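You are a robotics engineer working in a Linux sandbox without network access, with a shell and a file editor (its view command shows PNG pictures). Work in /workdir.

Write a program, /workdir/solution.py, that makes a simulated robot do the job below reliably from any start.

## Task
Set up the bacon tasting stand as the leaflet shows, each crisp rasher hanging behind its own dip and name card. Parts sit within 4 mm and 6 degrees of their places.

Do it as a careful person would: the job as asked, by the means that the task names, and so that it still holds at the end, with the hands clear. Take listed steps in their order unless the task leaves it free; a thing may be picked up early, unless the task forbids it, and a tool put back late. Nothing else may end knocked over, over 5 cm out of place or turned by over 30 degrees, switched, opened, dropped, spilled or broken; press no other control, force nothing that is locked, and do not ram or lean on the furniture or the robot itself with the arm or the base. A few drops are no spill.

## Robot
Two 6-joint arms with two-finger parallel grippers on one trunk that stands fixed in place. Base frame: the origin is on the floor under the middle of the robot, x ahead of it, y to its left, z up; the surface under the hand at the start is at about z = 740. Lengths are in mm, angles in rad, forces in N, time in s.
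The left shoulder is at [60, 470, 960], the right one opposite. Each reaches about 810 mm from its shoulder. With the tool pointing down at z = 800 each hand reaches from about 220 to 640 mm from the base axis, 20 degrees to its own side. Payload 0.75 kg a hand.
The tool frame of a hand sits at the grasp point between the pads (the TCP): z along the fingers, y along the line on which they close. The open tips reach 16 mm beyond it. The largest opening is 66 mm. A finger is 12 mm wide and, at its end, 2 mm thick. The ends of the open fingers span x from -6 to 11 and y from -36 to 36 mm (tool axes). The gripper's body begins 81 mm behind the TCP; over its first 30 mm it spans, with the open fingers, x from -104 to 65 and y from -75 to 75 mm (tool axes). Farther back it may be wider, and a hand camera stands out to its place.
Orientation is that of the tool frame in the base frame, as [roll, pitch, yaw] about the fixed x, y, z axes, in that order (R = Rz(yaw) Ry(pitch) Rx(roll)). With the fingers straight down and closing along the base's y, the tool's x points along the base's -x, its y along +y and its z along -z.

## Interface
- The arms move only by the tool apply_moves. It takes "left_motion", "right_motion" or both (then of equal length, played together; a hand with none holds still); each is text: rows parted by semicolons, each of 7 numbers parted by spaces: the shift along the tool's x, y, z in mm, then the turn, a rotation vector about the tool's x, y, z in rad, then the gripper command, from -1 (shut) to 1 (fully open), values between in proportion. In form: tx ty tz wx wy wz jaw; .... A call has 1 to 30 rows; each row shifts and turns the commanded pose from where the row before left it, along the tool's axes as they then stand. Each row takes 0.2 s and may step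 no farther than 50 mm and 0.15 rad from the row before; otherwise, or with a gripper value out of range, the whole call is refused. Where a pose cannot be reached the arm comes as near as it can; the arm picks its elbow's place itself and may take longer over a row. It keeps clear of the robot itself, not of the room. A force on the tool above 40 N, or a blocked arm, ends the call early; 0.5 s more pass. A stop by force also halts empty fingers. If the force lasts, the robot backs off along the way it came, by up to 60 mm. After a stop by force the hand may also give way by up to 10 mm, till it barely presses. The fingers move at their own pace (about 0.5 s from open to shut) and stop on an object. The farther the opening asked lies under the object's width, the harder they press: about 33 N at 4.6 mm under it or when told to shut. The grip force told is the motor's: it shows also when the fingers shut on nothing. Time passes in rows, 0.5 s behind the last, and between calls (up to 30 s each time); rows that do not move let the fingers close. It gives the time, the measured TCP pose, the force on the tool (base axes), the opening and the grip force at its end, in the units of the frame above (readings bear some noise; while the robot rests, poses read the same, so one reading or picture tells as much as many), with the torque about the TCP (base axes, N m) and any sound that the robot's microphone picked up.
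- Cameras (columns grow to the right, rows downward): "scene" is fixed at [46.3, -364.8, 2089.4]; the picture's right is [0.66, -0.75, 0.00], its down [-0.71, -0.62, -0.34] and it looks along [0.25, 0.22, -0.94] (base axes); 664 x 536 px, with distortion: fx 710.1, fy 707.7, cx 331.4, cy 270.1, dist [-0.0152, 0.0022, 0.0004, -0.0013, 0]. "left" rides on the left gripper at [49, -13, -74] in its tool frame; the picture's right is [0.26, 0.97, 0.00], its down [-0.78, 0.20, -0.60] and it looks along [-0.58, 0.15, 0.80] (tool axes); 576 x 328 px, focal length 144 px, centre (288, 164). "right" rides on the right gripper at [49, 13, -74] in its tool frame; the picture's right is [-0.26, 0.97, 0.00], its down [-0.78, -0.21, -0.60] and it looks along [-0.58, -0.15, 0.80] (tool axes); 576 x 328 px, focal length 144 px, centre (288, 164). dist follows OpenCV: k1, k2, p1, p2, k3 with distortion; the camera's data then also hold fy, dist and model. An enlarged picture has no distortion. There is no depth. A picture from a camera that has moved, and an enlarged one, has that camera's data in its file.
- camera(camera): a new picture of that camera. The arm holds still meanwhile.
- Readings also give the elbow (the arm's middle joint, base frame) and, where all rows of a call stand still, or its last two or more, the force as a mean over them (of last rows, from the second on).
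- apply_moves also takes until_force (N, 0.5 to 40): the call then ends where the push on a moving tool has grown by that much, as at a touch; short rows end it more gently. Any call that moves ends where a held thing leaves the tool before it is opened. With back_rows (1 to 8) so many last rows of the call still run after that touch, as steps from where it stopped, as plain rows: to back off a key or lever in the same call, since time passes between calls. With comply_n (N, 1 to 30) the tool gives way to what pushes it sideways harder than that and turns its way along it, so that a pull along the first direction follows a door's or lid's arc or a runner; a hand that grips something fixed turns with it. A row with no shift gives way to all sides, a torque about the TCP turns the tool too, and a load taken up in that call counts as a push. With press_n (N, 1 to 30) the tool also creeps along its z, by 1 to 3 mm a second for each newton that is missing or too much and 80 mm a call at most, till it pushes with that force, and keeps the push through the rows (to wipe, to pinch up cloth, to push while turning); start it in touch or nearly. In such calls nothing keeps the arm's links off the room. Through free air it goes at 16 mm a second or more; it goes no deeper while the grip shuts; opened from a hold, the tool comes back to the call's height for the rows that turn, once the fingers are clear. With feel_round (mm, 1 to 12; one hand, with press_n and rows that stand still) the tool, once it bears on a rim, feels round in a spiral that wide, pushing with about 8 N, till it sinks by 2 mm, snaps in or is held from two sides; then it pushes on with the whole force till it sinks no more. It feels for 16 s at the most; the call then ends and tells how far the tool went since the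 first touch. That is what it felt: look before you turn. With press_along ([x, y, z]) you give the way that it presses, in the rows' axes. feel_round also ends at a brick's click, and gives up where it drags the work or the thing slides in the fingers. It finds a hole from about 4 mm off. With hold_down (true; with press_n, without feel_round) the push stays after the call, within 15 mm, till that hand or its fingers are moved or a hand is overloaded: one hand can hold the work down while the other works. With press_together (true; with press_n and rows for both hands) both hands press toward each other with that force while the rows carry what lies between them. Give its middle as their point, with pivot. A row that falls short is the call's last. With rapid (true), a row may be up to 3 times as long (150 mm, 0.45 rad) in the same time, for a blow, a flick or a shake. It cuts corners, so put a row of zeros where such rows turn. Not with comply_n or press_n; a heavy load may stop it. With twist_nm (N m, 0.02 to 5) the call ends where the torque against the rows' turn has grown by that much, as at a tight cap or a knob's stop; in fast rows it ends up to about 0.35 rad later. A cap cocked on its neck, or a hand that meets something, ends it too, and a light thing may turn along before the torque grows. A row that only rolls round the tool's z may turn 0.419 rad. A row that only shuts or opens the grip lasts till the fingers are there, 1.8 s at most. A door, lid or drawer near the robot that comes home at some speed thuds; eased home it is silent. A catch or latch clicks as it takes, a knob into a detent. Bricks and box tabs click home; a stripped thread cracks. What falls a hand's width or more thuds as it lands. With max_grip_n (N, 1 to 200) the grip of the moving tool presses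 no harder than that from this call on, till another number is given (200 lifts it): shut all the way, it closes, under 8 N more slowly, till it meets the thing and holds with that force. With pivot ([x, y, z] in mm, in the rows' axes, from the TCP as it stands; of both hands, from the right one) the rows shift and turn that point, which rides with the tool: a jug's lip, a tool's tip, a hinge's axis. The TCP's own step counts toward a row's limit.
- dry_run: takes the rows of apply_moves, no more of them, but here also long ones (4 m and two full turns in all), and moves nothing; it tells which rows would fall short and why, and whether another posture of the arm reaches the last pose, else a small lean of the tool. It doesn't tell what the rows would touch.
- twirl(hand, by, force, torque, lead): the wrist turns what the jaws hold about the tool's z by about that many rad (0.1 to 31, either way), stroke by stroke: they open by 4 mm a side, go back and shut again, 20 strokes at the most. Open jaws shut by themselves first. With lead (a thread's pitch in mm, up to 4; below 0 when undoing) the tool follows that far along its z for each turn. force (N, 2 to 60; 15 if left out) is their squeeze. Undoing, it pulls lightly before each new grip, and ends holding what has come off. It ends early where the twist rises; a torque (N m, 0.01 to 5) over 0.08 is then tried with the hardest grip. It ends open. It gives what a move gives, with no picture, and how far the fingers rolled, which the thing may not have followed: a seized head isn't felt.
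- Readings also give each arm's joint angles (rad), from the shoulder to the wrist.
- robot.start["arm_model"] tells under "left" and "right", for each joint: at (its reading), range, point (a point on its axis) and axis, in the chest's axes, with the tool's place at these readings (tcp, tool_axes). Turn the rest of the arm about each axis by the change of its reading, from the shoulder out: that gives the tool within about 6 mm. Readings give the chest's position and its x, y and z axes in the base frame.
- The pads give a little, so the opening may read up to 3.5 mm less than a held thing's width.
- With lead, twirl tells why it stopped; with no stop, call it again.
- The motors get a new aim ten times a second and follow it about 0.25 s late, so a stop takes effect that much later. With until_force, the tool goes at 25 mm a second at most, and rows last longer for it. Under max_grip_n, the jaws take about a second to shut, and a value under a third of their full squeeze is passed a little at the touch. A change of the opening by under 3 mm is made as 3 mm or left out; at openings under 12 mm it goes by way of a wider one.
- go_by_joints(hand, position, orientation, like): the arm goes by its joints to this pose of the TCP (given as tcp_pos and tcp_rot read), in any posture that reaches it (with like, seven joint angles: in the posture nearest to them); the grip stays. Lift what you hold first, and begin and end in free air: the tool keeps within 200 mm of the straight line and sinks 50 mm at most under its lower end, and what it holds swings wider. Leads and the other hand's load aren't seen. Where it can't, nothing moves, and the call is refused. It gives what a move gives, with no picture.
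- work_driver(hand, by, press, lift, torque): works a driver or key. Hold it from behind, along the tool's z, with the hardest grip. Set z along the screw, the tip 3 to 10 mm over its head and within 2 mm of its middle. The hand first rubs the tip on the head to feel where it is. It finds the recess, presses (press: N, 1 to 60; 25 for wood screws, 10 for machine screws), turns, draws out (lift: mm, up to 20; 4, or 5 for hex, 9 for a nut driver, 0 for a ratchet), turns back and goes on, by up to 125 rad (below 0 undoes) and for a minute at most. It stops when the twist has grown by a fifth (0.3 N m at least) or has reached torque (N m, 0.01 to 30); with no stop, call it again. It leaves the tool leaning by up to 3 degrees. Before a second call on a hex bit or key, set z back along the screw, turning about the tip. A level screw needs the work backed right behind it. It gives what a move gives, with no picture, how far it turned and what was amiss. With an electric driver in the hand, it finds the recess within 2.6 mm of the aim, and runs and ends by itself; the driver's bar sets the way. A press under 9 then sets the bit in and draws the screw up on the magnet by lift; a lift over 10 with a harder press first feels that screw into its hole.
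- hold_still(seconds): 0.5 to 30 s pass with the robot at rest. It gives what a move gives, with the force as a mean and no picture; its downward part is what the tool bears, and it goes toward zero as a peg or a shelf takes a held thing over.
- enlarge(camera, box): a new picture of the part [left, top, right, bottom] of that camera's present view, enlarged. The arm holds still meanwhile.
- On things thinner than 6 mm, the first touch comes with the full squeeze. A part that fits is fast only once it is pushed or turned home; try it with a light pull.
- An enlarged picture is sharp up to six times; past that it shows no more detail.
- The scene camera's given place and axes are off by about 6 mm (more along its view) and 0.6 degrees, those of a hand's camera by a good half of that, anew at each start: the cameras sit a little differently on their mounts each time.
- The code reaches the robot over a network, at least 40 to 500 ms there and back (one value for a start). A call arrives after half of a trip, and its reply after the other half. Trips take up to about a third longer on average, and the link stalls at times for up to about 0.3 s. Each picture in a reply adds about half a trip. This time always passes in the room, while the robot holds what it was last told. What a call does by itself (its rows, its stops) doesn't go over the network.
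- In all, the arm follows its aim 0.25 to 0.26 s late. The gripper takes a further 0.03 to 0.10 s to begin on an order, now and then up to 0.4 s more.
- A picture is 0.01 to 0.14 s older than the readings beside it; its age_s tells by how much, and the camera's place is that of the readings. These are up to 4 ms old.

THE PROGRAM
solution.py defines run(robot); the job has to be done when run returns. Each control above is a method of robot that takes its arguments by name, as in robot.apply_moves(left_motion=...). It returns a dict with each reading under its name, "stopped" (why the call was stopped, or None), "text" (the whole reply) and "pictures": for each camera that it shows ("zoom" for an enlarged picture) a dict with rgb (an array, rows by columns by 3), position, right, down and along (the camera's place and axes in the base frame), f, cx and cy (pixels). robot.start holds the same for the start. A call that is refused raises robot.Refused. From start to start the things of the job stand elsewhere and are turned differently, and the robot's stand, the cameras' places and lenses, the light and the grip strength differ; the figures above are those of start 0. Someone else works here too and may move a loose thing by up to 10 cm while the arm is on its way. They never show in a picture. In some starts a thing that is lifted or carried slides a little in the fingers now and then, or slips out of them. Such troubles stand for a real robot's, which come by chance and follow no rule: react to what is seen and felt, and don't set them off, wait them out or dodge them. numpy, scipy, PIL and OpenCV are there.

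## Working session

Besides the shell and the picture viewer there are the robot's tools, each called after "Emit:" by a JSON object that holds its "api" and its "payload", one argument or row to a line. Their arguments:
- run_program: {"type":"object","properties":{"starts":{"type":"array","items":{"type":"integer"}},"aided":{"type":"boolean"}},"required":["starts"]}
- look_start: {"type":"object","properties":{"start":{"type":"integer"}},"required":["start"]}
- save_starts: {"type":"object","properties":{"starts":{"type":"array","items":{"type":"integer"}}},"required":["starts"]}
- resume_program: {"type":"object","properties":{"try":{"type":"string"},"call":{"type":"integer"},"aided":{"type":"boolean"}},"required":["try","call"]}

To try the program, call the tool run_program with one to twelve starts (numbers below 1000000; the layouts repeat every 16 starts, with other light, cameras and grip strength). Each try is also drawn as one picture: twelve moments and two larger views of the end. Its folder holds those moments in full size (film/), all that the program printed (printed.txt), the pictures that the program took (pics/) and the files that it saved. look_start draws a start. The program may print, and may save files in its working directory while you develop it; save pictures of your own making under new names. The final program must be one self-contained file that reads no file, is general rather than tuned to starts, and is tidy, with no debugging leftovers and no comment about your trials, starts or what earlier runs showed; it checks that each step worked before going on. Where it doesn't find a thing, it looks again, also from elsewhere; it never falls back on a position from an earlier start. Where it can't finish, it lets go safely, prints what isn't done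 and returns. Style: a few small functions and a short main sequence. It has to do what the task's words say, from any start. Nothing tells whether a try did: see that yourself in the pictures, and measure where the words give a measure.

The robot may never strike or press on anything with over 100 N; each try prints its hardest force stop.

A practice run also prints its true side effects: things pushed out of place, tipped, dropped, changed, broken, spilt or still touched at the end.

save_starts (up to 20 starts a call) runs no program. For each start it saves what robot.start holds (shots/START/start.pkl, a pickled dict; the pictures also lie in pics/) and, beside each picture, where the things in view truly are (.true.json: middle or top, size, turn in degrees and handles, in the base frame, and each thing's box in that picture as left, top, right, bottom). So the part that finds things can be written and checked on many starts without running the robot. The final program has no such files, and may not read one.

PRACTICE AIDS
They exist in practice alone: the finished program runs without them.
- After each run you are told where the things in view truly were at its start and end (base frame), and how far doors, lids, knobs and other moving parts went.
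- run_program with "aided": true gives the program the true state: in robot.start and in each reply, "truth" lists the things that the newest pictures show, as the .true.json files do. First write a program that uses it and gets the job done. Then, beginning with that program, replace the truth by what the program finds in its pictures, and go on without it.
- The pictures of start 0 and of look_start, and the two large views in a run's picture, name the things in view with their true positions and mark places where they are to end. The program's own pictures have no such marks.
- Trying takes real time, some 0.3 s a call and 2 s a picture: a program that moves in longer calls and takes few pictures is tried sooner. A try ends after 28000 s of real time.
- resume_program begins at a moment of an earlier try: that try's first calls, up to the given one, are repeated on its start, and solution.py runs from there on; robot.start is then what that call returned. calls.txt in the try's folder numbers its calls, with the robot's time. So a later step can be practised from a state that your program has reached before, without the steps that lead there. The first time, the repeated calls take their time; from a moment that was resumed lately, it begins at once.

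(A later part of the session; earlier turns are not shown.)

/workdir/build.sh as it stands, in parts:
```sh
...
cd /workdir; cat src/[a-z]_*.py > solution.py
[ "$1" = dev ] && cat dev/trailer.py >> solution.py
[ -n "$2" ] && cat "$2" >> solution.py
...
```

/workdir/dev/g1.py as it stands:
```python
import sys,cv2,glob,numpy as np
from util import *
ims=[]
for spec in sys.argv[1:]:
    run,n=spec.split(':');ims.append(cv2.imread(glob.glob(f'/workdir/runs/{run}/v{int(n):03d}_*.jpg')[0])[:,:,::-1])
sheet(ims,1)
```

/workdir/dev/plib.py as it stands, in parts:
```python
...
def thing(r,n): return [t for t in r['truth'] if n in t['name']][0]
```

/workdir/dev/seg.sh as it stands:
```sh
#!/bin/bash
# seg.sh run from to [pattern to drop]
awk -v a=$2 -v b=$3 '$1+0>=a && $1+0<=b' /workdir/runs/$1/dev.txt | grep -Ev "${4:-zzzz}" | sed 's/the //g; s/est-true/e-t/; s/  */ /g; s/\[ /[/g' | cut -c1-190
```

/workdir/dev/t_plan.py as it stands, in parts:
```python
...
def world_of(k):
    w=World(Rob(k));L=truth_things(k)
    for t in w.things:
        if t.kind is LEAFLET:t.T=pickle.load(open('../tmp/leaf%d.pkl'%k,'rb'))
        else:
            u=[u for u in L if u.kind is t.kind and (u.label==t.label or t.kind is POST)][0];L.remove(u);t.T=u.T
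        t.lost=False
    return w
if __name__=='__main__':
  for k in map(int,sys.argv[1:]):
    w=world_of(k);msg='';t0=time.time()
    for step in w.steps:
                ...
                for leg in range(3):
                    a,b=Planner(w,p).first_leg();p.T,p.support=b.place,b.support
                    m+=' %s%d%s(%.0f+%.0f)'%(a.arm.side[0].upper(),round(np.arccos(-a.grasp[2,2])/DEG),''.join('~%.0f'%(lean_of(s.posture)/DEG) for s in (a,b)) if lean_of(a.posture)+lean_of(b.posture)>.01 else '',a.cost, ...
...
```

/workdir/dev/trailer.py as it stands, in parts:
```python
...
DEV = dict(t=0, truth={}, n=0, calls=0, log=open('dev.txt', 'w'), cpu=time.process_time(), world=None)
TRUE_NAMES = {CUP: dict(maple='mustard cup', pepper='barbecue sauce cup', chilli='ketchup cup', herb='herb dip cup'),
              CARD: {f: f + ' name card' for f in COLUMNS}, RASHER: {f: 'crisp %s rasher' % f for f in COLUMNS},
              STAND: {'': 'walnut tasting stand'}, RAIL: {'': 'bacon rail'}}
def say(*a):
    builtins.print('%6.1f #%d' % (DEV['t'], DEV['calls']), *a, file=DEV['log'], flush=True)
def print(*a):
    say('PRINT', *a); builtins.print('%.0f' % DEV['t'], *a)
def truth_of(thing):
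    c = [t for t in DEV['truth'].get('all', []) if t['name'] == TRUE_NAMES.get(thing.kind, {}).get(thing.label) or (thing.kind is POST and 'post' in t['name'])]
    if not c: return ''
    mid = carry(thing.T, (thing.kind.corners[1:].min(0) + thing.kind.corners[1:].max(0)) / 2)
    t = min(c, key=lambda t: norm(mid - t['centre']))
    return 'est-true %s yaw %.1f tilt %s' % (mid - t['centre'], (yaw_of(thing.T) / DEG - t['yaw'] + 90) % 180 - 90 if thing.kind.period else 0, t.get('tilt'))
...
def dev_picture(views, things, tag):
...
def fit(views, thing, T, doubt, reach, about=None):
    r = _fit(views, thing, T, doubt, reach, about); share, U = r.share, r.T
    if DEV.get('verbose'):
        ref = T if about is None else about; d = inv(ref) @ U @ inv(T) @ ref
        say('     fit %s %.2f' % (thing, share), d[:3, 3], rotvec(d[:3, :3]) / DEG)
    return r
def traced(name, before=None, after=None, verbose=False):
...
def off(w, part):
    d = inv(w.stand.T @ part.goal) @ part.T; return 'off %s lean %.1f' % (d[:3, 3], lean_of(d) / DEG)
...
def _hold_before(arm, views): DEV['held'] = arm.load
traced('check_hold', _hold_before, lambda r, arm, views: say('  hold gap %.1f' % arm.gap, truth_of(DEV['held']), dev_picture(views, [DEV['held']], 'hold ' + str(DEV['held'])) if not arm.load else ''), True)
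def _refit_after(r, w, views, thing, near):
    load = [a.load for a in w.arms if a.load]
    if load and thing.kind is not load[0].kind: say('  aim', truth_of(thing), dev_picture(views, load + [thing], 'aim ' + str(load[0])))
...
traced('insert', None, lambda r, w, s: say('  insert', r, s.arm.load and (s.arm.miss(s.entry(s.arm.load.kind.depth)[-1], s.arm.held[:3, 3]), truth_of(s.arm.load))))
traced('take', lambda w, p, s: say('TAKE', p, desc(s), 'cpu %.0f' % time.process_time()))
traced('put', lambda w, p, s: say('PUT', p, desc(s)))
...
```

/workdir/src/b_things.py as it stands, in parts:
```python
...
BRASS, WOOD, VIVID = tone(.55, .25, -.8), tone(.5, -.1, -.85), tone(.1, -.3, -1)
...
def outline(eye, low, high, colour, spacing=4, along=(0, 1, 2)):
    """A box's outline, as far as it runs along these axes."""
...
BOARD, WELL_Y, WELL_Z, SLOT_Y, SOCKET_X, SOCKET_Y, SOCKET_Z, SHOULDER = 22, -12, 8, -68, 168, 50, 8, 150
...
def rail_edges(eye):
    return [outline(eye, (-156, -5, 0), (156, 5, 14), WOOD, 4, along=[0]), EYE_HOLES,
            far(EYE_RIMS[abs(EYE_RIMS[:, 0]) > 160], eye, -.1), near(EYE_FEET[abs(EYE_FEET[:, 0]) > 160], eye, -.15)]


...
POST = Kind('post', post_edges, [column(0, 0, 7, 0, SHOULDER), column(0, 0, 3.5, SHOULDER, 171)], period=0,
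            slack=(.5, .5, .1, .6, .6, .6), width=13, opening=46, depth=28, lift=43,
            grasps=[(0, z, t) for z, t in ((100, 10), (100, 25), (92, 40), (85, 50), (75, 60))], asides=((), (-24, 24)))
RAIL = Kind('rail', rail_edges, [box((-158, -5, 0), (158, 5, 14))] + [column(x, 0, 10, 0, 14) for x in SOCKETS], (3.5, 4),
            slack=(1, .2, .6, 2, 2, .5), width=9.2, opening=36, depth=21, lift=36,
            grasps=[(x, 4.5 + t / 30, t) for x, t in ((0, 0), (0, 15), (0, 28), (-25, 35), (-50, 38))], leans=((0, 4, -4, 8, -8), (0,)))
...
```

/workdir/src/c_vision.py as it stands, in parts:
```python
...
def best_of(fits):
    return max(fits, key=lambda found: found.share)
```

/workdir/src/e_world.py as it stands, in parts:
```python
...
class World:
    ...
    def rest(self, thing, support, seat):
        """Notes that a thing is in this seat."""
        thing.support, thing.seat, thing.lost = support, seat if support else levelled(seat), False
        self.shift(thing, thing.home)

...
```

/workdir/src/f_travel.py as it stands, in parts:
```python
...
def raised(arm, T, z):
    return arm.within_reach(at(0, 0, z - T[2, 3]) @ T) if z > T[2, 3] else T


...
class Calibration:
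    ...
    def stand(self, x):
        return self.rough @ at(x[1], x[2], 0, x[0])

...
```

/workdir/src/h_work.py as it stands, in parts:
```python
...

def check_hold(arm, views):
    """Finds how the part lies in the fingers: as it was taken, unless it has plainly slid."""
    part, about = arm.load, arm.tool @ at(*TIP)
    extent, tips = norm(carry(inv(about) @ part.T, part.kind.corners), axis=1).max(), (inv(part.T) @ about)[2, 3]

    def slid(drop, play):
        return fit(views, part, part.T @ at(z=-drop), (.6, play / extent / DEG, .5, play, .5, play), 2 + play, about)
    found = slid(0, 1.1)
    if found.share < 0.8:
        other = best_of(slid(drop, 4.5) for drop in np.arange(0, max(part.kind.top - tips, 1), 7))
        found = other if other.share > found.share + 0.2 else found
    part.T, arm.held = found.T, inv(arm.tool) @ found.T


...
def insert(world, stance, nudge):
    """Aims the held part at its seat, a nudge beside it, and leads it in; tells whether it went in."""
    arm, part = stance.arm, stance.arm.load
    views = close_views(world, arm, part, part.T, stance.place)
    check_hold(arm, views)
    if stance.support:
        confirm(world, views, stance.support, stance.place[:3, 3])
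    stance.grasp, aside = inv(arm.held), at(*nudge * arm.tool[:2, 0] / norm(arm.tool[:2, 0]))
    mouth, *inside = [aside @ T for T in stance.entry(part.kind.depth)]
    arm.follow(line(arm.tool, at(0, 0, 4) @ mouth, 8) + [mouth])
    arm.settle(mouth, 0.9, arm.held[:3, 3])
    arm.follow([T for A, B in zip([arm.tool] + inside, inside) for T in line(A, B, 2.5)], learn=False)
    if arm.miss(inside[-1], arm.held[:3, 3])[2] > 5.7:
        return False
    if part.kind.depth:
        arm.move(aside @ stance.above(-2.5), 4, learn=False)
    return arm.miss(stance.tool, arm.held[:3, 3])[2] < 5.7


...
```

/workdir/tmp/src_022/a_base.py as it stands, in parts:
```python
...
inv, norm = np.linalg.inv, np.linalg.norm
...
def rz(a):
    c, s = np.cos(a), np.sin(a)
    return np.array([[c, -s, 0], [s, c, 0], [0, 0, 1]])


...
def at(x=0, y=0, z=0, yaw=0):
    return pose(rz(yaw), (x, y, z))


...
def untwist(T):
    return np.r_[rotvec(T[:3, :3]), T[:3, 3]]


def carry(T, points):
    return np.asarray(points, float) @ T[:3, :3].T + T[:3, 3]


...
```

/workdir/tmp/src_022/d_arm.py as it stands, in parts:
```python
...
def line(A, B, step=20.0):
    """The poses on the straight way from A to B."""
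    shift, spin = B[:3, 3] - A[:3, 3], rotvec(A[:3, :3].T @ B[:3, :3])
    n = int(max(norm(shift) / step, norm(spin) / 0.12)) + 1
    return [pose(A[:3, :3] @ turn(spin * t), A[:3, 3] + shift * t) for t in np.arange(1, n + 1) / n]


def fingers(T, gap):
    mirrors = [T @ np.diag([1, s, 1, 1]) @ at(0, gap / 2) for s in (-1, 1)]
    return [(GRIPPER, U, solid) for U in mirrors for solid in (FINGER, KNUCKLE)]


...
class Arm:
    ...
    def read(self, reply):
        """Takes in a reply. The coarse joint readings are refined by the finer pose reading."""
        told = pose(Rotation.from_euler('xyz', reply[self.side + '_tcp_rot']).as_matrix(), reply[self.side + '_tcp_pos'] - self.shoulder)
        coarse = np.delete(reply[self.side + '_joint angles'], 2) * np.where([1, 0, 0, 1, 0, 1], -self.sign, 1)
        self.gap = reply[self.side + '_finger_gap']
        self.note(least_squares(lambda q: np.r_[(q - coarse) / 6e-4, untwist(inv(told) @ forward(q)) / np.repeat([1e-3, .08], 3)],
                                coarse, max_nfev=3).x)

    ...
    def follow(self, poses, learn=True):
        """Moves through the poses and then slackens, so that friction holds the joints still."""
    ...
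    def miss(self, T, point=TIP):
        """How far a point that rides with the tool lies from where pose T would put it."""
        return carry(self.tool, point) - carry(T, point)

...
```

```bash
cd /workdir && python - <<'EOF'
def sub(f, a, b, n=1):
    s=open(f).read(); assert s.count(a)>=1, (f,a); open(f,'w').write(s.replace(a,b) if n==0 else s.replace(a,b,n))
sub('src/b_things.py',"outline(eye, (-156, -5, 0), (156, 5, 14), WOOD, 4, along=[0])","outline(eye, (-156, -5, 2.4), (156, 5, 11.6), WOOD, 4, along=[0])")
f='src/h_work.py'
sub(f,'''    found = slid(0, 1.1)
    if found.share < 0.8:
        other = best_of(slid(drop, 4.5) for drop in np.arange(0, max(part.kind.top - tips, 1), 7))
        found = other if other.share > found.share + 0.2 else found
''','''    by_the_pin = part.kind is POST and arm.gap < 9
    found = slid(by_the_pin * (SHOULDER + 2 - tips), 1.1)
    if found.share < 0.8 and not by_the_pin:
        other = best_of(slid(drop, 4.5) for drop in np.arange(0, max(part.kind.top - tips, 1), 7))
        found = other if other.share > max(found.share + 0.12, 0.75) else found
''')
sub(f,'''    check_hold(arm, views)
    if stance''','''    if part.kind is not RAIL:
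        check_hold(arm, views)
    if stance''')
sub(f,'''    arm.follow(line(arm.tool, at(0, 0, 4) @ mouth, 8) + [mouth])
''','''    arm.follow(path([arm.tool, raised(arm, arm.tool, mouth[2, 3] + 4), at(z=4) @ mouth, mouth], 8))
''')
sub(f,"arm.follow([T for A, B in zip([arm.tool] + inside, inside) for T in line(A, B, 2.5)], learn=False)","arm.follow(path([arm.tool] + inside, 2.5), learn=False)")
sub('src/d_arm.py','''def fingers(T, gap):''','''def path(poses, step):
    return [T for A, B in zip(poses, poses[1:]) for T in line(A, B, step)]


def fingers(T, gap):''')
f='dev/trailer.py'
s=open(f).read()
a=s.index("def _refit_after"); b=s.index("traced('take'")
s=s[:a]+'''def _confirm_after(r, w, views, thing, near):
    load = [a.load for a in w.arms if a.load]
    if load and thing.kind is not load[0].kind: say('  aim', truth_of(thing), dev_picture(views, load + [thing], 'aim ' + str(load[0])))
traced('confirm', None, _confirm_after, True)
traced('insert', None, lambda r, w, s, nudge: say('  insert', r, nudge, s.arm.load and (s.arm.miss(s.tool, s.arm.held[:3, 3]), 'gap', s.arm.gap)))
def true_off(w, part):
    all = DEV['truth'].get('all', []); st = [t for t in all if 'stand' in t['name']]
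    c = [t for t in all if t['name'] == TRUE_NAMES.get(part.kind, {}).get(part.label) or (part.kind is POST and 'post' in t['name'])]
    if not c or not st: return ''
    mid = (part.kind.corners[1:].min(0) + part.kind.corners[1:].max(0)) / 2; t = min(c, key=lambda t: norm(carry(part.T, mid) - t['centre']))
    R = w.stand.T[:3, :3]; posts = [np.array(t['centre']) for t in all if 'post' in t['name']]
    if len(posts) == 2 and abs(norm(posts[0] - posts[1]) - 336) < 4:
        d = posts[0] - posts[1]; d = d * np.sign(d @ R[:, 0]); R = rz(np.arctan2(d[1], d[0]))
    return 'true %s/%s' % (R.T @ (np.array(t['centre']) - st[0]['centre']) + [0, 0, 18] - carry(part.goal, mid), t['tilt'])
_zoom = World.zoom
def _wzoom(s, points):
    v = _zoom(s, points); DEV['views'] = (DEV.get('views', []) + [v])[-2:]; return v
World.zoom = _wzoom
def _review_after(r, w, parts, within):
    say('REVIEW', dev_picture(DEV['views'], parts + [w.stand], 'review'), 'amiss', [str(p) for p in r or []], 'stand', untwist(inv(w.stand.home) @ w.stand.T)[3:],
        *['\\n      %s %s %s' % (p, off(w, p), true_off(w, p)) for p in parts if p.kind in ALOFT or p.kind is parts[-1].kind or p in (r or [])])
traced('review', None, _review_after, True)
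traced('adjust', lambda w, p: (say('ADJUST', p, off(w, p)), builtins.print('%.0f adjust' % DEV['t'], p)))
'''+s[b:]
s=s.replace("say('  hold gap %.1f' % arm.gap, truth_of(DEV['held']), dev_picture(views, [DEV['held']], 'hold ' + str(DEV['held'])) if not arm.load else '')","say('  hold gap %.1f' % arm.gap, truth_of(DEV['held']))")
s=s.replace('''    if DEV.get('verbose'):
        ref''','''    if DEV.get('verbose') and DEV.get('lastfit') != (thing, tuple(doubt), DEV['calls']):
        DEV['lastfit'] = (thing, tuple(doubt), DEV['calls'])
        ref''')
open(f,'w').write(s)
EOF
./build.sh dev && cd dev && python - <<'EOF'
import re
s=open('t_plan.py').read()
s=s.replace("""        t.lost=False
    return w""","""        t.lost=False
    for t in w.things:
        if t.support:t.seat=inv(t.support.T)@t.T
        else:t.seat=t.T
    return w""").replace("p.T,p.support=b.place,b.support","w.rest(p,b.support,b.seat)")
open('t_plan.py','w').write(s)
EOF
(python t_plan.py 0 1 2 3 4 5 6 > ../tmp/o1.txt & python t_plan.py 7 8 9 10 11 12 13 > ../tmp/o2.txt; wait); cat ../tmp/o1.txt ../tmp/o2.txt | sed 's/([0-9+]*)//g'
```

```text
1546 solution.py
0 9s  |he L0 R0 |ch L36 |pe L20 |ma L0 ## |he R40 |ch L28 |pe L15 |ma L0 ## |se R40 |fi L10 ## | R15~4~0 ## |ma R28 |pe R15 |ch R15 |he R0 ##
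1 11s  |he L28 R0 |ch L43 |pe L36 |ma L36 ## |he L28 R0 |ch L40 |pe L28 |ma L0 ## |se R25 |fi L25 ## | R38 ## |ma R39~5~8 |pe R39 |ch R28 |he R15 ##
2 11s  |ch L36 |he L36 R0 |pe L28 |ma L0 ## |he L0 R15 |ch L35 |pe L15 |ma L0 ## |se R40 |fi L10 ## | R15 ## |ma R28~0~15 |pe R15~0~8 |ch R28 |he R0 ##
3 14s  |he L0 R0 |ch L36 |pe L28 |ma L43 ## |he R40 |ch L40 |pe L15 |ma L0 ## |se R40 |fi L10 ## | R38 ## |ma R15 |pe R0 |ch R0 |he R0 ##
4 6s  |ch L20 R0 |pe L36 |ma L10 |he R36 ## |he R40 |ch L40 |pe L28 |ma L15 ## |se R25 |fi L10 ## | R0~8~0 ## |ma R15 |pe R0 |ch R0 |he R0 ##
5 12s  |he L0 R0 |ch L36 |pe L20 |ma L10 ## |he R40 |ch L40 |pe L15 |ma L0 ## |se R25 |fi L10 ## | R35~4~0 ## |ma R39~5~8 |pe R39 |ch R28 |he R15 ##
6 20s  |he L36 R0 |ch L0 R0 |pe L0 R0 |ma R36 ## |he R35 |ch R40 |pe R40 |ma R40~4~0 ## |se R10 |fi R10 ## | R0 ## |ma R15 |pe R0 |ch R0 |he R0 ##
7 17s  |ch L0 R0 |he L36 R0 |ma L10 |pe L28 ## |he L0 R15 |ch L40 |pe L28 |ma L0 ## |se R40 |fi L10 ## | R15 ## |ma R39~5~0 |pe R28 |ch R15 |he R0 ##
8 21s  |ma L0 R0 |ch L0 R10 |he L36 |pe L36 R0 ## |ma L40 R35~8~3 |pe R40~0~3 |ch L0 R40~0~3 |he L40 ## |fi L10 R10 |se R25 ## | R0 ## |he R15 |ch R0 |pe R0 |ma R0 ##
9 20s  |he L0 R0 |pe L36 |ch L0 R0 |ma L36 ## |he L0 R0 |ch L40 |ma L35~4~0 |pe L28 ## |se R40 |fi L25 ## | R0 ## |ma R28 |pe R15 |ch R15 |he R0 ##
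10 11s  |he L20 R0 |ch L43 |ma L10 |pe R36 ## |he L35 R0 |ch L40 |pe L15 |ma L15 ## |se R50 |fi L10 ## | R35 ## |ma R39~0~15 |pe R39 |ch R28 |he R15 ##
11 15s  |he L0 R0 |ch L0 R0 |ma L20 |pe L36 ## |he R40 |ch R40 |pe R28 |ma L0 ## |se R25 |fi L25 ## | R0 ## |ma R28 |pe R0 |ch R0 |he R0 ##
12 14s  |he R20 |ch L0 R10 |pe L0 R10 |ma L36 ## |he R15 |ch R35 |pe R15 |ma L35 ## |se R10 |fi R10 ## | R0 ## |ma R15 |pe R0 |ch R0 |he R0 ##
13 17s  |ch L0 R0 |he L43 R0 |pe L36 |ma L10 ## |he L0 R0 |ch L40 |pe L28 |ma L0 ## |se R25 |fi L10 ## | R0~4~0 ## |ma R39 |ch R15 |pe R28 |he R0 ##
```

Emit:
{"api": "run_program", "payload": {
  "starts": [2,8],
  "aided": true
}}

```text
start 2: the program ran to its end; ended at 2124 s after 798 calls; force stops 0; side effects: tb maple broken; picture: runs/023_start2/film.png
truly, at the start (base frame, mm): walnut tasting stand middle [449.0, -76.0, 758.0], turned -85.0 degrees; brass post middle [307.0, 260.0, 829.0], turned -108.0 degrees; brass post middle [290.0, 208.0, 829.0], turned -108.0 degrees; bacon rail middle [313.0, -75.0, 747.0], turned -87.0 degrees; crisp maple rasher middle [519.0, -422.0, 815.0], turned 10.0 degrees; mustard cup middle [437.0, 320.0, 758.0], turned 67.0 degrees; maple name card middle [527.0, 207.0, 774.0], turned -89.0 degrees; crisp pepper rasher middle [397.0, -444.0, 815.0], turned 10.0 degrees; barbecue sauce cup middle [644.0, 202.0, 758.0], turned 49.0 degrees; pepper name card middle [431.0, 205.0, 774.0], turned -89.0 degrees; crisp chilli rasher middle [580.0, -411.0, 815.0], turned 10.0 degrees; ketchup cup middle [623.0, 286.0, 758.0], turned -106.0 degrees; chilli name card middle [479.0, 206.0, 774.0], turned -89.0 degrees; crisp herb rasher middle [458.0, -433.0, 815.0], turned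 10.0 degrees; herb dip cup middle [649.0, 119.0, 758.0], turned 53.0 degrees; herb name card middle [383.0, 204.0, 774.0], turned -89.0 degrees
truly, at the end (base frame, mm): walnut tasting stand middle [449.0, -76.0, 758.0], turned -85.0 degrees; brass post middle [513.0, -240.0, 833.0], turned -143.0 degrees; brass post middle [485.0, 95.0, 833.0], turned -96.0 degrees; bacon rail middle [499.0, -73.0, 905.0], turned -85.0 degrees; crisp maple rasher middle [559.0, 25.0, 755.0], turned 132.0 degrees; mustard cup middle [428.0, 42.0, 766.0], turned 42.0 degrees; maple name card middle [371.0, 37.0, 784.0], turned -85.0 degrees; crisp pepper rasher middle [494.0, -13.0, 871.0], turned 93.0 degrees; barbecue sauce cup middle [435.0, -38.0, 766.0], turned 72.0 degrees; pepper name card middle [378.0, -43.0, 784.0], turned -85.0 degrees; crisp chilli rasher middle [501.0, -111.0, 871.0], turned 94.0 degrees; ketchup cup middle [440.0, -117.0, 766.0], turned -102.0 degrees; chilli name card middle [384.0, -122.0, 784.0], turned -85.0 degrees; crisp herb rasher middle [508.0, -193.0, 871.0], turned 93.0 degrees; herb dip cup middle [447.0, -197.0, 766.0], turned -17.0 degrees; herb name card middle [392.0, -202.0, 784.0], turned -85.0 degrees
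1238 the right arm was stopped: stopped in row 15 (right hand): the held thing left the tool; the commanded pose is now the measured one
1521 the maple rasher is not in sight
1624 the maple rasher is not in sight
1723 the maple rasher is not in sight
1823 the maple rasher is not in sight
1923 the maple rasher is not in sight
2023 the maple rasher is not in sight
2123 gave up on the maple rasher
2123 not done: the maple rasher

start 8: the program ran to its end; ended at 1330 s after 551 calls; force stops 0; side effects: none; picture: runs/023_start8/film.png
truly, at the start (base frame, mm): walnut tasting stand middle [523.0, -165.0, 758.0], turned 105.0 degrees; brass post middle [308.0, 160.0, 829.0], turned -86.0 degrees; brass post middle [311.0, 106.0, 829.0], turned -86.0 degrees; bacon rail middle [309.0, -210.0, 747.0], turned -78.0 degrees; crisp maple rasher middle [545.0, -489.0, 815.0], turned -5.0 degrees; mustard cup middle [482.0, 290.0, 758.0], turned 129.0 degrees; maple name card middle [543.0, 125.0, 774.0], turned -93.0 degrees; crisp pepper rasher middle [422.0, -478.0, 815.0], turned -5.0 degrees; barbecue sauce cup middle [654.0, 101.0, 758.0], turned 157.0 degrees; pepper name card middle [447.0, 130.0, 774.0], turned -93.0 degrees; crisp chilli rasher middle [607.0, -495.0, 815.0], turned -5.0 degrees; ketchup cup middle [336.0, 262.0, 758.0], turned 88.0 degrees; chilli name card middle [495.0, 128.0, 774.0], turned -93.0 degrees; crisp herb rasher middle [484.0, -484.0, 815.0], turned -5.0 degrees; herb dip cup middle [722.0, 253.0, 758.0], turned 95.0 degrees; herb name card middle [400.0, 132.0, 774.0], turned -93.0 degrees
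truly, at the end (base frame, mm): walnut tasting stand middle [524.0, -164.0, 758.0], turned 105.0 degrees; brass post middle [308.0, 160.0, 829.0], turned -86.0 degrees; brass post middle [311.0, 106.0, 829.0], turned -86.0 degrees; bacon rail middle [309.0, -210.0, 747.0], turned -78.0 degrees; crisp maple rasher middle [545.0, -489.0, 815.0], turned -5.0 degrees; mustard cup middle [566.0, -276.0, 766.0], turned 51.0 degrees; maple name card middle [620.0, -262.0, 784.0], turned -75.0 degrees; crisp pepper rasher middle [422.0, -478.0, 815.0], turned -5.0 degrees; barbecue sauce cup middle [546.0, -199.0, 766.0], turned 161.0 degrees; pepper name card middle [641.0, -177.0, 741.0], turned -75.0 degrees; crisp chilli rasher middle [607.0, -495.0, 815.0], turned -5.0 degrees; ketchup cup middle [526.0, -121.0, 766.0], turned 27.0 degrees; chilli name card middle [580.0, -108.0, 784.0], turned -75.0 degrees; crisp herb rasher middle [484.0, -484.0, 815.0], turned -5.0 degrees; herb dip cup middle [505.0, -46.0, 766.0], turned 79.0 degrees; herb name card middle [559.0, -31.0, 784.0], turned -75.0 degrees
865 the pepper card is not where it was
893 the chilli card has moved
988 the pepper card is not where it was
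1016 the chilli card has moved
1045 the pepper card is not where it was
1287 the pepper card is not where it was
1315 the pepper card is not where it was
1328 gave up on the pepper card
1328 not done: the first post, the second post, the rail, the maple rasher, the pepper rasher, the chilli rasher, the herb rasher
```

```bash
cd /workdir/dev; ./seg.sh 023_start2 1195 1240 | cut -c1-150; echo; grep -A8 REVIEW ../runs/023_start2/dev.txt | grep -E "REVIEW|^      the" | cut -c1-140;  grep -E "insert|PRINT" ../runs/023_start2/dev.txt | cut -c1-100 | head -30
```

```text
1199.1 #496 move z 959 miss [-0.7 0.4 -1.9] [0.1 0.4 -0.2] strain -0.37
1199.1 #496 PUT maple rasher right corner 0 tilt 28 lean 15 slope 0.4 cost 8.7 at [492.2 44. 911.9] on stand
1205.4 #499 fit maple rasher 0.67 [-1. -0.6 -1.7] [0.5 -1.3 -1.8]
1205.4 #499 fit maple rasher 0.67 [-1.2 -0.7 -1.6] [0.4 -1.9 -1.9]
1205.4 #499 hold gap 19.6 e-t [0.4 -2.1 0.3] yaw 2.8 tilt 17
1205.4 #499 fit stand 0.95 [0.3 -0.5 -0.5] [-0. -0. 0.2]
1205.4 #499 aim e-t [2.4 -4. -0.4] yaw -0.5 tilt 0 v052_aim_maple_rasher
1214.1 #501 move z 921 miss [8.4 -3. 10.4] [1. -1. -0.9] strain -0.25
1216.6 #502 move z 921 miss [7. -3.5 10.1] [0.9 -1. -0.7] strain -0.25
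1219.0 #503 move z 921 miss [7.4 -2.6 10.1] [0.7 -0.8 -0.5] strain -0.25
1221.9 #504 move z 921 miss [7.1 -1.4 10.2] [1. -1.1 -0.5] strain -0.25
1225.5 #505 insert False 0 (array([7.1, -2.8, 14.1]), 'gap', 17.8)
1230.3 #506 move z 1015 miss [-8.7 7. -18. ] [-1.3 1.5 1. ] strain -0.17
1232.7 #509 fit maple rasher 0.68 [1.4 1.2 0.9] [0. 0.6 0.3]
1232.7 #509 fit maple rasher 0.54 [-2.2 -1.2 6.9] [1.6 -2. -0.8]
1232.7 #509 hold gap 17.8 e-t [-3.8 -9.4 0.9] yaw -0.1 tilt 22
1232.7 #509 fit stand 0.89 [0.1 -0.8 -0.6] [-0. -0. 0.2]
1232.7 #509 aim e-t [2. -3.8 -0.5] yaw -0.5 tilt 0 v053_aim_maple_rasher
1238.0 #510 REPLY stopped in row 15 (right hand): held thing left tool; commanded pose is now measured one ['heard: thud', 'stopped in row 15 (right h
1238.0 #510 insert None 0 None
1238.0 #510 PRINT right arm was stopped: stopped in row 15 (right hand): held thing left tool; commanded pose is now measured one

 596.8 #250 REVIEW v020_review amiss [] stand [ 0.1  0.  -0. ] 
      the maple cup off [0.4 0.6 0. ] lean 0.1 true [ 0.7 -0.9  0. ]/0 
      the pepper cup off [ 0.5  0.7 -0. ] lean 0.1 true [-0.  0.  0.]/0 
      the chilli cup off [-1.  -0.8  0. ] lean 0.4 true [-0.9 -1.  -0. ]/0 
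      the herb cup off [-0.5  0.   0.2] lean 0.4 true [-0.6 -0.2 -0. ]/0
 897.1 #377 REVIEW v036_review amiss [] stand [-0.  0. -0.] 
      the maple card off [-0.6 -0.1  0.1] lean 0.2 true [ 1.4 -1.1  0. ]/0 
      the pepper card off [0.5 0.  0. ] lean 0.4 true [ 1.7 -0.3  0. ]/0 
      the chilli card off [-0.7 -0.6 -0. ] lean 0.3 true [ 0.9 -0.3 -0. ]/0 
      the herb card off [-0.5 -0.3  0.1] lean 0.5 true [ 1.2  0.5 -0. ]/0
1103.3 #459 REVIEW v046_review amiss [] stand [ 0.   0.  -0.1] 
      the first post off [ 0.2  0.2 -0.1] lean 0.5 true [ 0.6  0.1 -0.5]/0 
      the second post off [ 0.1 -0.1 -0.1] lean 0.3 true [ 0.8  0.1 -0.5]/0
1170.3 #487 REVIEW v050_review amiss [] stand [ 0.   0.  -0.1] 
      the rail off [-1.1 -0.9  0. ] lean 1.3 true [0.2 0.2 0. ]/0
 290.0 #113   insert False 0 (array([ 1.5, -1. , 11.3]), 'gap', 44.8)
 308.6 #123   insert False 0 (array([ 1.5, -1.7, 11.9]), 'gap', 44.8)
 327.5 #133   insert True 2.5 (array([-1.3,  0.9,  1.1]), 'gap', 44.8)
 386.8 #160   insert True 0 (array([ 0.2, -0.4, -0.1]), 'gap', 44.8)
 450.5 #184   insert True 0 (array([0.6, 0.4, 0.8]), 'gap', 45.1)
 507.8 #206   insert False 0 (array([ 1. , -0.5, 11.4]), 'gap', 44.8)
 522.6 #214   insert True 0 (array([ 1.1, -0.7,  0.1]), 'gap', 44.8)
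 572.3 #239   insert True 0 (array([ 0.9, -0.6,  1. ]), 'gap', 44.8)
 638.1 #266   insert True 0 (array([1.4, 0.3, 0.6]), 'gap', 1.1)
 704.3 #291   insert True 0 (array([ 3.1, -2.3,  3.1]), 'gap', 1.1)
 777.8 #321   insert True 0 (array([ 0.7,  0.6, -1.9]), 'gap', 1.1)
 826.4 #344   insert True 0 (array([ 0.5,  0.6, -0. ]), 'gap', 1.1)
 872.4 #366   insert True 0 (array([ 1.7, -1.3,  1. ]), 'gap', 1.1)
 942.1 #395   insert True 0 (array([ 0.9,  0.1, -0.9]), 'gap', 12.9)
1015.9 #422   insert True 0 (array([ 2.2,  1.1, -0.4]), 'gap', 12.9)
1080.6 #449   insert True 0 (array([ 1. , -0.9, -0.7]), 'gap', 12.9)
1148.2 #477   insert True 0 (array([1.1, 1.3, 0.9]), 'gap', 9.2)
1225.5 #505   insert False 0 (array([ 7.1, -2.8, 14.1]), 'gap', 17.8)
1238.0 #510   insert None 0 None
1238.0 #510 PRINT the right arm was stopped: stopped in row 15 (right hand): the held thing left the
1396.5 #562   insert True 0 (array([ 1.9, -1.8, -0.2]), 'gap', 25.2)
1456.4 #588   insert True 0 (array([-0.4,  0.4,  0.6]), 'gap', 19.6)
1512.7 #612   insert True 0 (array([ 0.1, -0.6,  1.8]), 'gap', 19.2)
1521.0 #618 PRINT the maple rasher is not in sight
1623.5 #648 PRINT the maple rasher is not in sight
1723.2 #678 PRINT the maple rasher is not in sight
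1823.4 #708 PRINT the maple rasher is not in sight
1923.1 #738 PRINT the maple rasher is not in sight
2022.7 #768 PRINT the maple rasher is not in sight
2123.1 #798 PRINT gave up on the maple rasher
```

```bash
cd /workdir/dev && ./seg.sh 023_start8 730 900 'move z' | cut -c1-150
```

```text
 730.3 #296 insert True 0 (array([0.2, -1.8, 4.5]), 'gap', 1.0)
 738.5 #302 fit stand 0.58 [0.8 0.9 -0.2] [0.1 -0. 0. ]
 738.5 #302 fit stand 0.17 [2.4 1.1 2. ] [-1. -0.4 0.3]
 738.5 #302 fit maple card 0.86 [-0.3 -0.3 0.3] [-0.3 -0.3 0.1]
 738.5 #302 inspect maple card v024_inspect_maple_card e-t [0.5 -3.6 0.1] yaw -0.7 tilt 0 off [239.7 -0.3 0.3] lean 0.4
 738.5 #302 TAKE maple card right corner 0 tilt 35 lean 8 slope 0.0 cost 6.2 at [559.2 -35.2 761.8] on stand cpu 99
 771.3 #310 fit stand 0.71 [0.1 0. -0.7] [0.1 -0.4 0.5]
 771.3 #310 fit stand 0.33 [0.2 -0.3 3.2] [0.6 -1.8 1.1]
 771.3 #310 fit maple card 0.93 [-0.5 -0.3 -0. ] [-0.1 0.2 0. ]
 771.3 #310 inspect maple card v025_inspect_maple_card e-t [1.7 -4.1 -0.7] yaw -0.3 tilt 0 off [239.5 -0.3 -0. ] lean 0.2
 786.4 #317 PUT maple card right corner 28 tilt 35 lean 0 slope 0.0 cost 3.9 at [621. -267.8 759.6] on stand
 790.4 #320 fit maple card 0.87 [0.2 0.1 0.3] [0. -0.3 0. ]
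 790.4 #320 hold gap 1.0 e-t [-0.8 -5.9 -0.3] yaw -0.6 tilt 0
 790.4 #320 fit stand 0.84 [-0. -0.6 -0.2] [0. 0.1 -0. ]
 790.4 #320 aim e-t [0.4 -4.6 -0.4] yaw -0.9 tilt 0 v026_aim_maple_card
 807.3 #327 insert True 0 (array([-0.2, 1.4, 0.5]), 'gap', 1.0)
 815.2 #333 fit stand 0.55 [0. -0.7 -0.3] [0. 0. -0.]
 815.2 #333 fit stand 0.47 [0.8 0.6 -1.2] [0.4 -0.2 -0.9]
 815.2 #333 fit maple card 0.90 [0. -0.2 0.4] [-0.1 0. 0.1]
 815.2 #333 inspect maple card v027_inspect_maple_card e-t [-0.1 -6.2 0.1] yaw -0.8 tilt 0 off [0. -0.2 0.4] lean 0.1
 815.2 #333 TAKE pepper card right corner 0 tilt 40 lean 0 slope 0.0 cost 3.4 at [450.8 126.2 751.3] on card holder cpu 101
 825.0 #337 fit card holder 0.72 [0.5 -0.5 -1.8] [-0. 0.1 -0.2]
 825.0 #337 fit pepper card 0.92 [-0.1 -0.6 0.7] [-0. -0.3 0.3]
 825.0 #337 inspect pepper card v028_inspect_pepper_card e-t [4.5 -2.4 -1.1] yaw -0.2 tilt 0 off [344.8 65.2 -10.6] lean 0.3
 834.3 #341 PUT pepper card right corner 28 tilt 40 lean 0 slope 0.0 cost 4.0 at [600.2 -190.7 761.7] on stand
 839.9 #344 fit pepper card 0.73 [1.7 0. 0. ] [-1. 1. -0.5]
 839.9 #344 fit pepper card 0.71 [2.4 0.3 -2.6] [-1.2 0.8 0.1]
 839.9 #344 hold gap 1.0 e-t [-0.2 -5. -0.2] yaw 0.0 tilt 2
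 839.9 #344 fit stand 0.92 [0.1 -0.7 -0.3] [-0. 0.1 0.1]
 839.9 #344 aim e-t [0.3 -4.6 -0.4] yaw -0.7 tilt 0 v029_aim_pepper_card
 856.8 #351 insert True 0 (array([5. , -0.4, 2.3]), 'gap', 1.0)
 864.6 #357 fit stand 0.66 [-1.3 -0.9 1.1] [-0.5 0.1 0.1]
 864.6 #357 fit stand 0.49 [-0.6 0.8 0.4] [-0.1 -0.4 -1.2]
 864.6 #357 fit pepper card 0.14 [0.2 0.6 -0. ] [-3.4 0.1 1.2]
 864.6 #357 fit pepper card 0.60 [-5.6 -0.4 -4.6] [-13.3 -2. 0.9]
 864.6 #357 inspect pepper card v030_inspect_pepper_card e-t [-40.5 -15. 44.1] yaw -0.8 tilt 90 off [0. -0. 0.] lean 0.0
 864.6 #357 PRINT pepper card is not where it was
 877.8 #363 SURVEY v031_survey lost [] 
 877.8 #363 TAKE chilli card left corner 0 tilt 0 lean 0 slope 0.0 cost 0.6 at [501.1 125.2 752. ] on card holder cpu 103
 893.2 #367 fit card holder 0.82 [-0.7 0.7 -0.5] [-0. 0.2 -0.1]
 893.2 #367 fit chilli card 0.37 [1.8 0.2 -0.5] [-2.1 0.6 0.3]
 893.2 #367 fit chilli card 0.61 [-0.1 3.5 -5.9] [3.1 6.1 4.6]
 893.2 #367 inspect chilli card v032_inspect_chilli_card e-t [0.1 -1.2 3.2] yaw 1.1 tilt 8 off [254.9 23.1 -6.1] lean 13.9
 893.2 #367 PRINT chilli card has moved
```

```bash
cd /workdir/dev && ./seg.sh 023_start8 828 860 'fit ' | cut -c1-130; echo; ./seg.sh 023_start2 262 330 | cut -c1-130;  ./seg.sh 023_start2 488 523 | cut -c1-130; python g1.py 023_start8:29 023_start2:52 023_start2:53
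```

```text
 828.1 #338 move z 827 miss [-0.1 0.4 1.5] [0.1 -0.1 0. ] strain -0.08
 830.2 #339 move z 795 miss [-0.4 0.1 -0.4] [-0.1 0.1 -0.1] strain -0.01
 834.3 #341 move z 819 miss [0.2 -1. -3.8] [-0.2 -0.1 0.2] strain -0.05
 834.3 #341 PUT pepper card right corner 28 tilt 40 lean 0 slope 0.0 cost 4.0 at [600.2 -190.7 761.7] on stand
 839.9 #344 hold gap 1.0 e-t [-0.2 -5. -0.2] yaw 0.0 tilt 2
 839.9 #344 aim e-t [0.3 -4.6 -0.4] yaw -0.7 tilt 0 v029_aim_pepper_card
 845.0 #346 move z 828 miss [-1.3 -0.1 -2.5] [0. 0.3 -0.1] strain -0.09
 846.7 #347 move z 828 miss [-0.7 -0.1 -1.7] [0. 0.2 -0.1] strain -0.09
 848.5 #348 move z 828 miss [2. 0.5 4.4] [0.1 -0.4 0. ] strain -0.09
 850.4 #349 move z 828 miss [1.2 0.1 0.3] [0.3 -0.1 -0.3] strain -0.09
 856.8 #351 move z 804 miss [5. -0.4 4.8] [0.3 -1.1 0. ] strain -0.02
 856.8 #351 insert True 0 (array([5. , -0.4, 2.3]), 'gap', 1.0)
 858.5 #352 move z 809 miss [0.4 -0.2 -1.2] [0. -0. -0.3] strain -0.03

 263.9 #101 move z 812 miss [-0.5 -1.1 -0.6] [-0.2 0.1 0.1] strain -0.29
 266.1 #102 move z 784 miss [-0.8 -0.5 1.4] [0.2 0.2 -0. ] strain -0.24
 270.6 #104 move z 813 miss [-0. -0.2 -3. ] [-0.2 0. -0.1] strain -0.29
 270.6 #104 PUT chilli cup left corner 0 tilt 36 lean 0 slope 0.0 cost 3.0 at [442.5 -120.2 748. ] on stand
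 276.4 #107 fit chilli cup 0.83 [2.6 0.1 2.6] [0. 0.5 -0. ]
 276.4 #107 hold gap 44.8 e-t [0.7 -2.4 2.2] yaw 0.0 tilt 0
 276.4 #107 fit stand 0.82 [-0.3 -0.2 1. ] [0. 0.1 0.2]
 276.4 #107 aim e-t [2.1 -3.2 1.1] yaw -0.5 tilt 0 v004_aim_chilli_cup
 281.7 #109 move z 813 miss [1.4 -0.4 -0.5] [-0.3 -0.4 -0. ] strain -0.08
 283.5 #110 move z 813 miss [0.1 1.2 -0.2] [0.2 0.2 0.1] strain -0.08
 285.4 #111 move z 813 miss [0.1 1.8 -0.2] [0.3 0.2 0.4] strain -0.08
 287.2 #112 move z 813 miss [-0.7 0.9 -0.4] [0.1 0.3 0.1] strain -0.08
 290.0 #113 insert False 0 (array([1.5, -1. , 11.3]), 'gap', 44.8)
 292.5 #114 move z 824 miss [0.3 0.2 0.5] [-0.2 -0.3 -0.1] strain -0.10
 294.9 #117 fit chilli cup 0.85 [0. 0.1 0.1] [0. 1.2 -0. ]
 294.9 #117 hold gap 44.8 e-t [1. -2.5 1.7] yaw 0.0 tilt 1
 294.9 #117 fit stand 0.84 [-0.4 -0.6 1. ] [0. 0.1 0.2]
 294.9 #117 aim e-t [1.7 -3.1 1.1] yaw -0.5 tilt 0 v005_aim_chilli_cup
 300.1 #119 move z 813 miss [-0.2 -0.5 2.2] [0.2 0.1 -0.2] strain -0.10
 301.9 #120 move z 813 miss [1.6 -3.1 3.4] [-0.6 -0.5 -0.4] strain -0.10
 304.0 #121 move z 813 miss [-0.7 2.8 -3. ] [0.5 0.2 0.1] strain -0.10
 305.8 #122 move z 813 miss [-0.3 0.5 -0.4] [0.2 0. -0.1] strain -0.10
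 308.6 #123 insert False 0 (array([1.5, -1.7, 11.9]), 'gap', 44.8)
 310.9 #124 move z 824 miss [0.4 0.1 -1.2] [-0.4 -0.2 0.2] strain -0.12
 313.3 #127 fit chilli cup 0.83 [0. -0. -0.1] [-0. -0. 0.]
 313.3 #127 hold gap 44.8 e-t [1.1 -3. 1.2] yaw 0.0 tilt 0
 313.3 #127 fit stand 0.85 [-0.3 -0.5 1. ] [0.1 0.1 0.2]
 313.3 #127 aim e-t [1.8 -3.1 1.1] yaw -0.5 tilt 0 v006_aim_chilli_cup
 318.7 #129 move z 813 miss [0.9 1.2 0.3] [0.1 0.1 0.3] strain -0.12
 320.6 #130 move z 813 miss [1.4 -1.2 1.2] [-0.4 -0.2 -0.1] strain -0.12
 322.4 #131 move z 813 miss [0.1 0.6 -0.4] [-0. 0.2 0.1] strain -0.12
 327.5 #133 move z 793 miss [0.6 -0.7 3.6] [-0.2 0.1 0. ] strain -0.08
 327.5 #133 insert True 2.5 (array([-1.3, 0.9, 1.1]), 'gap', 44.8)
 329.3 #134 move z 796 miss [0. 0.4 0.1] [0.1 0. -0. ] strain -0.08
 488.2 #197 move z 812 miss [-1.5 -1.1 -1.4] [0.1 0.4 -0.1] strain -0.31
 490.4 #198 move z 784 miss [0.3 1.1 1.7] [0.2 -0.2 0.3] strain -0.26
 492.2 #199 move z 784 miss [-1.1 0.2 -1.3] [0.1 0.2 -0.2] strain -0.26
 496.9 #201 move z 813 miss [0.4 -0.2 -0.9] [-0.1 -0.1 0.1] strain -0.32
 496.9 #201 PUT pepper cup left corner 0 tilt 36 lean 0 slope 0.0 cost 1.4 at [436.8 -40.6 747.6] on stand
 501.5 #204 fit pepper cup 0.81 [1.5 0.1 1.8] [-0.1 1.2 0. ]
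 501.5 #204 hold gap 44.8 e-t [1.1 -2.5 1.8] yaw 0.0 tilt 1
 501.5 #204 fit stand 0.72 [-0.5 0.2 0.7] [0. 0.1 0.3]
 501.5 #204 fit stand 0.73 [1.6 -2.2 0.7] [0. 0.1 0.3]
 501.5 #204 aim e-t [2.8 -2.9 0.6] yaw -0.4 tilt 0 v014_aim_pepper_cup
 507.8 #206 insert False 0 (array([1. , -0.5, 11.4]), 'gap', 44.8)
 510.0 #207 move z 820 miss [-1.5 -0.9 -2.5] [-0.3 0.3 0.1] strain -0.35
 512.4 #210 fit pepper cup 0.81 [-0. 0. 0.1] [-0.1 -0.8 0. ]
 512.4 #210 hold gap 44.8 e-t [1.4 -2.1 2.1] yaw 0.0 tilt 1
 512.4 #210 fit stand 0.71 [-0.6 -0. 1.1] [-0.1 0.1 0.2]
 512.4 #210 fit stand 0.71 [1.2 -1.7 1.1] [-0.1 0.1 -0.8]
 512.4 #210 aim e-t [2.6 -2.8 1. ] yaw -0.4 tilt 0 v015_aim_pepper_cup
 517.6 #212 move z 809 miss [-0.2 -0.8 0.5] [-0.1 0.1 -0.1] strain -0.33
 522.6 #214 move z 789 miss [1.1 -0.7 2.6] [-0.1 -0.2 -0. ] strain -0.29
 522.6 #214 insert True 0 (array([1.1, -0.7, 0.1]), 'gap', 44.8)
```

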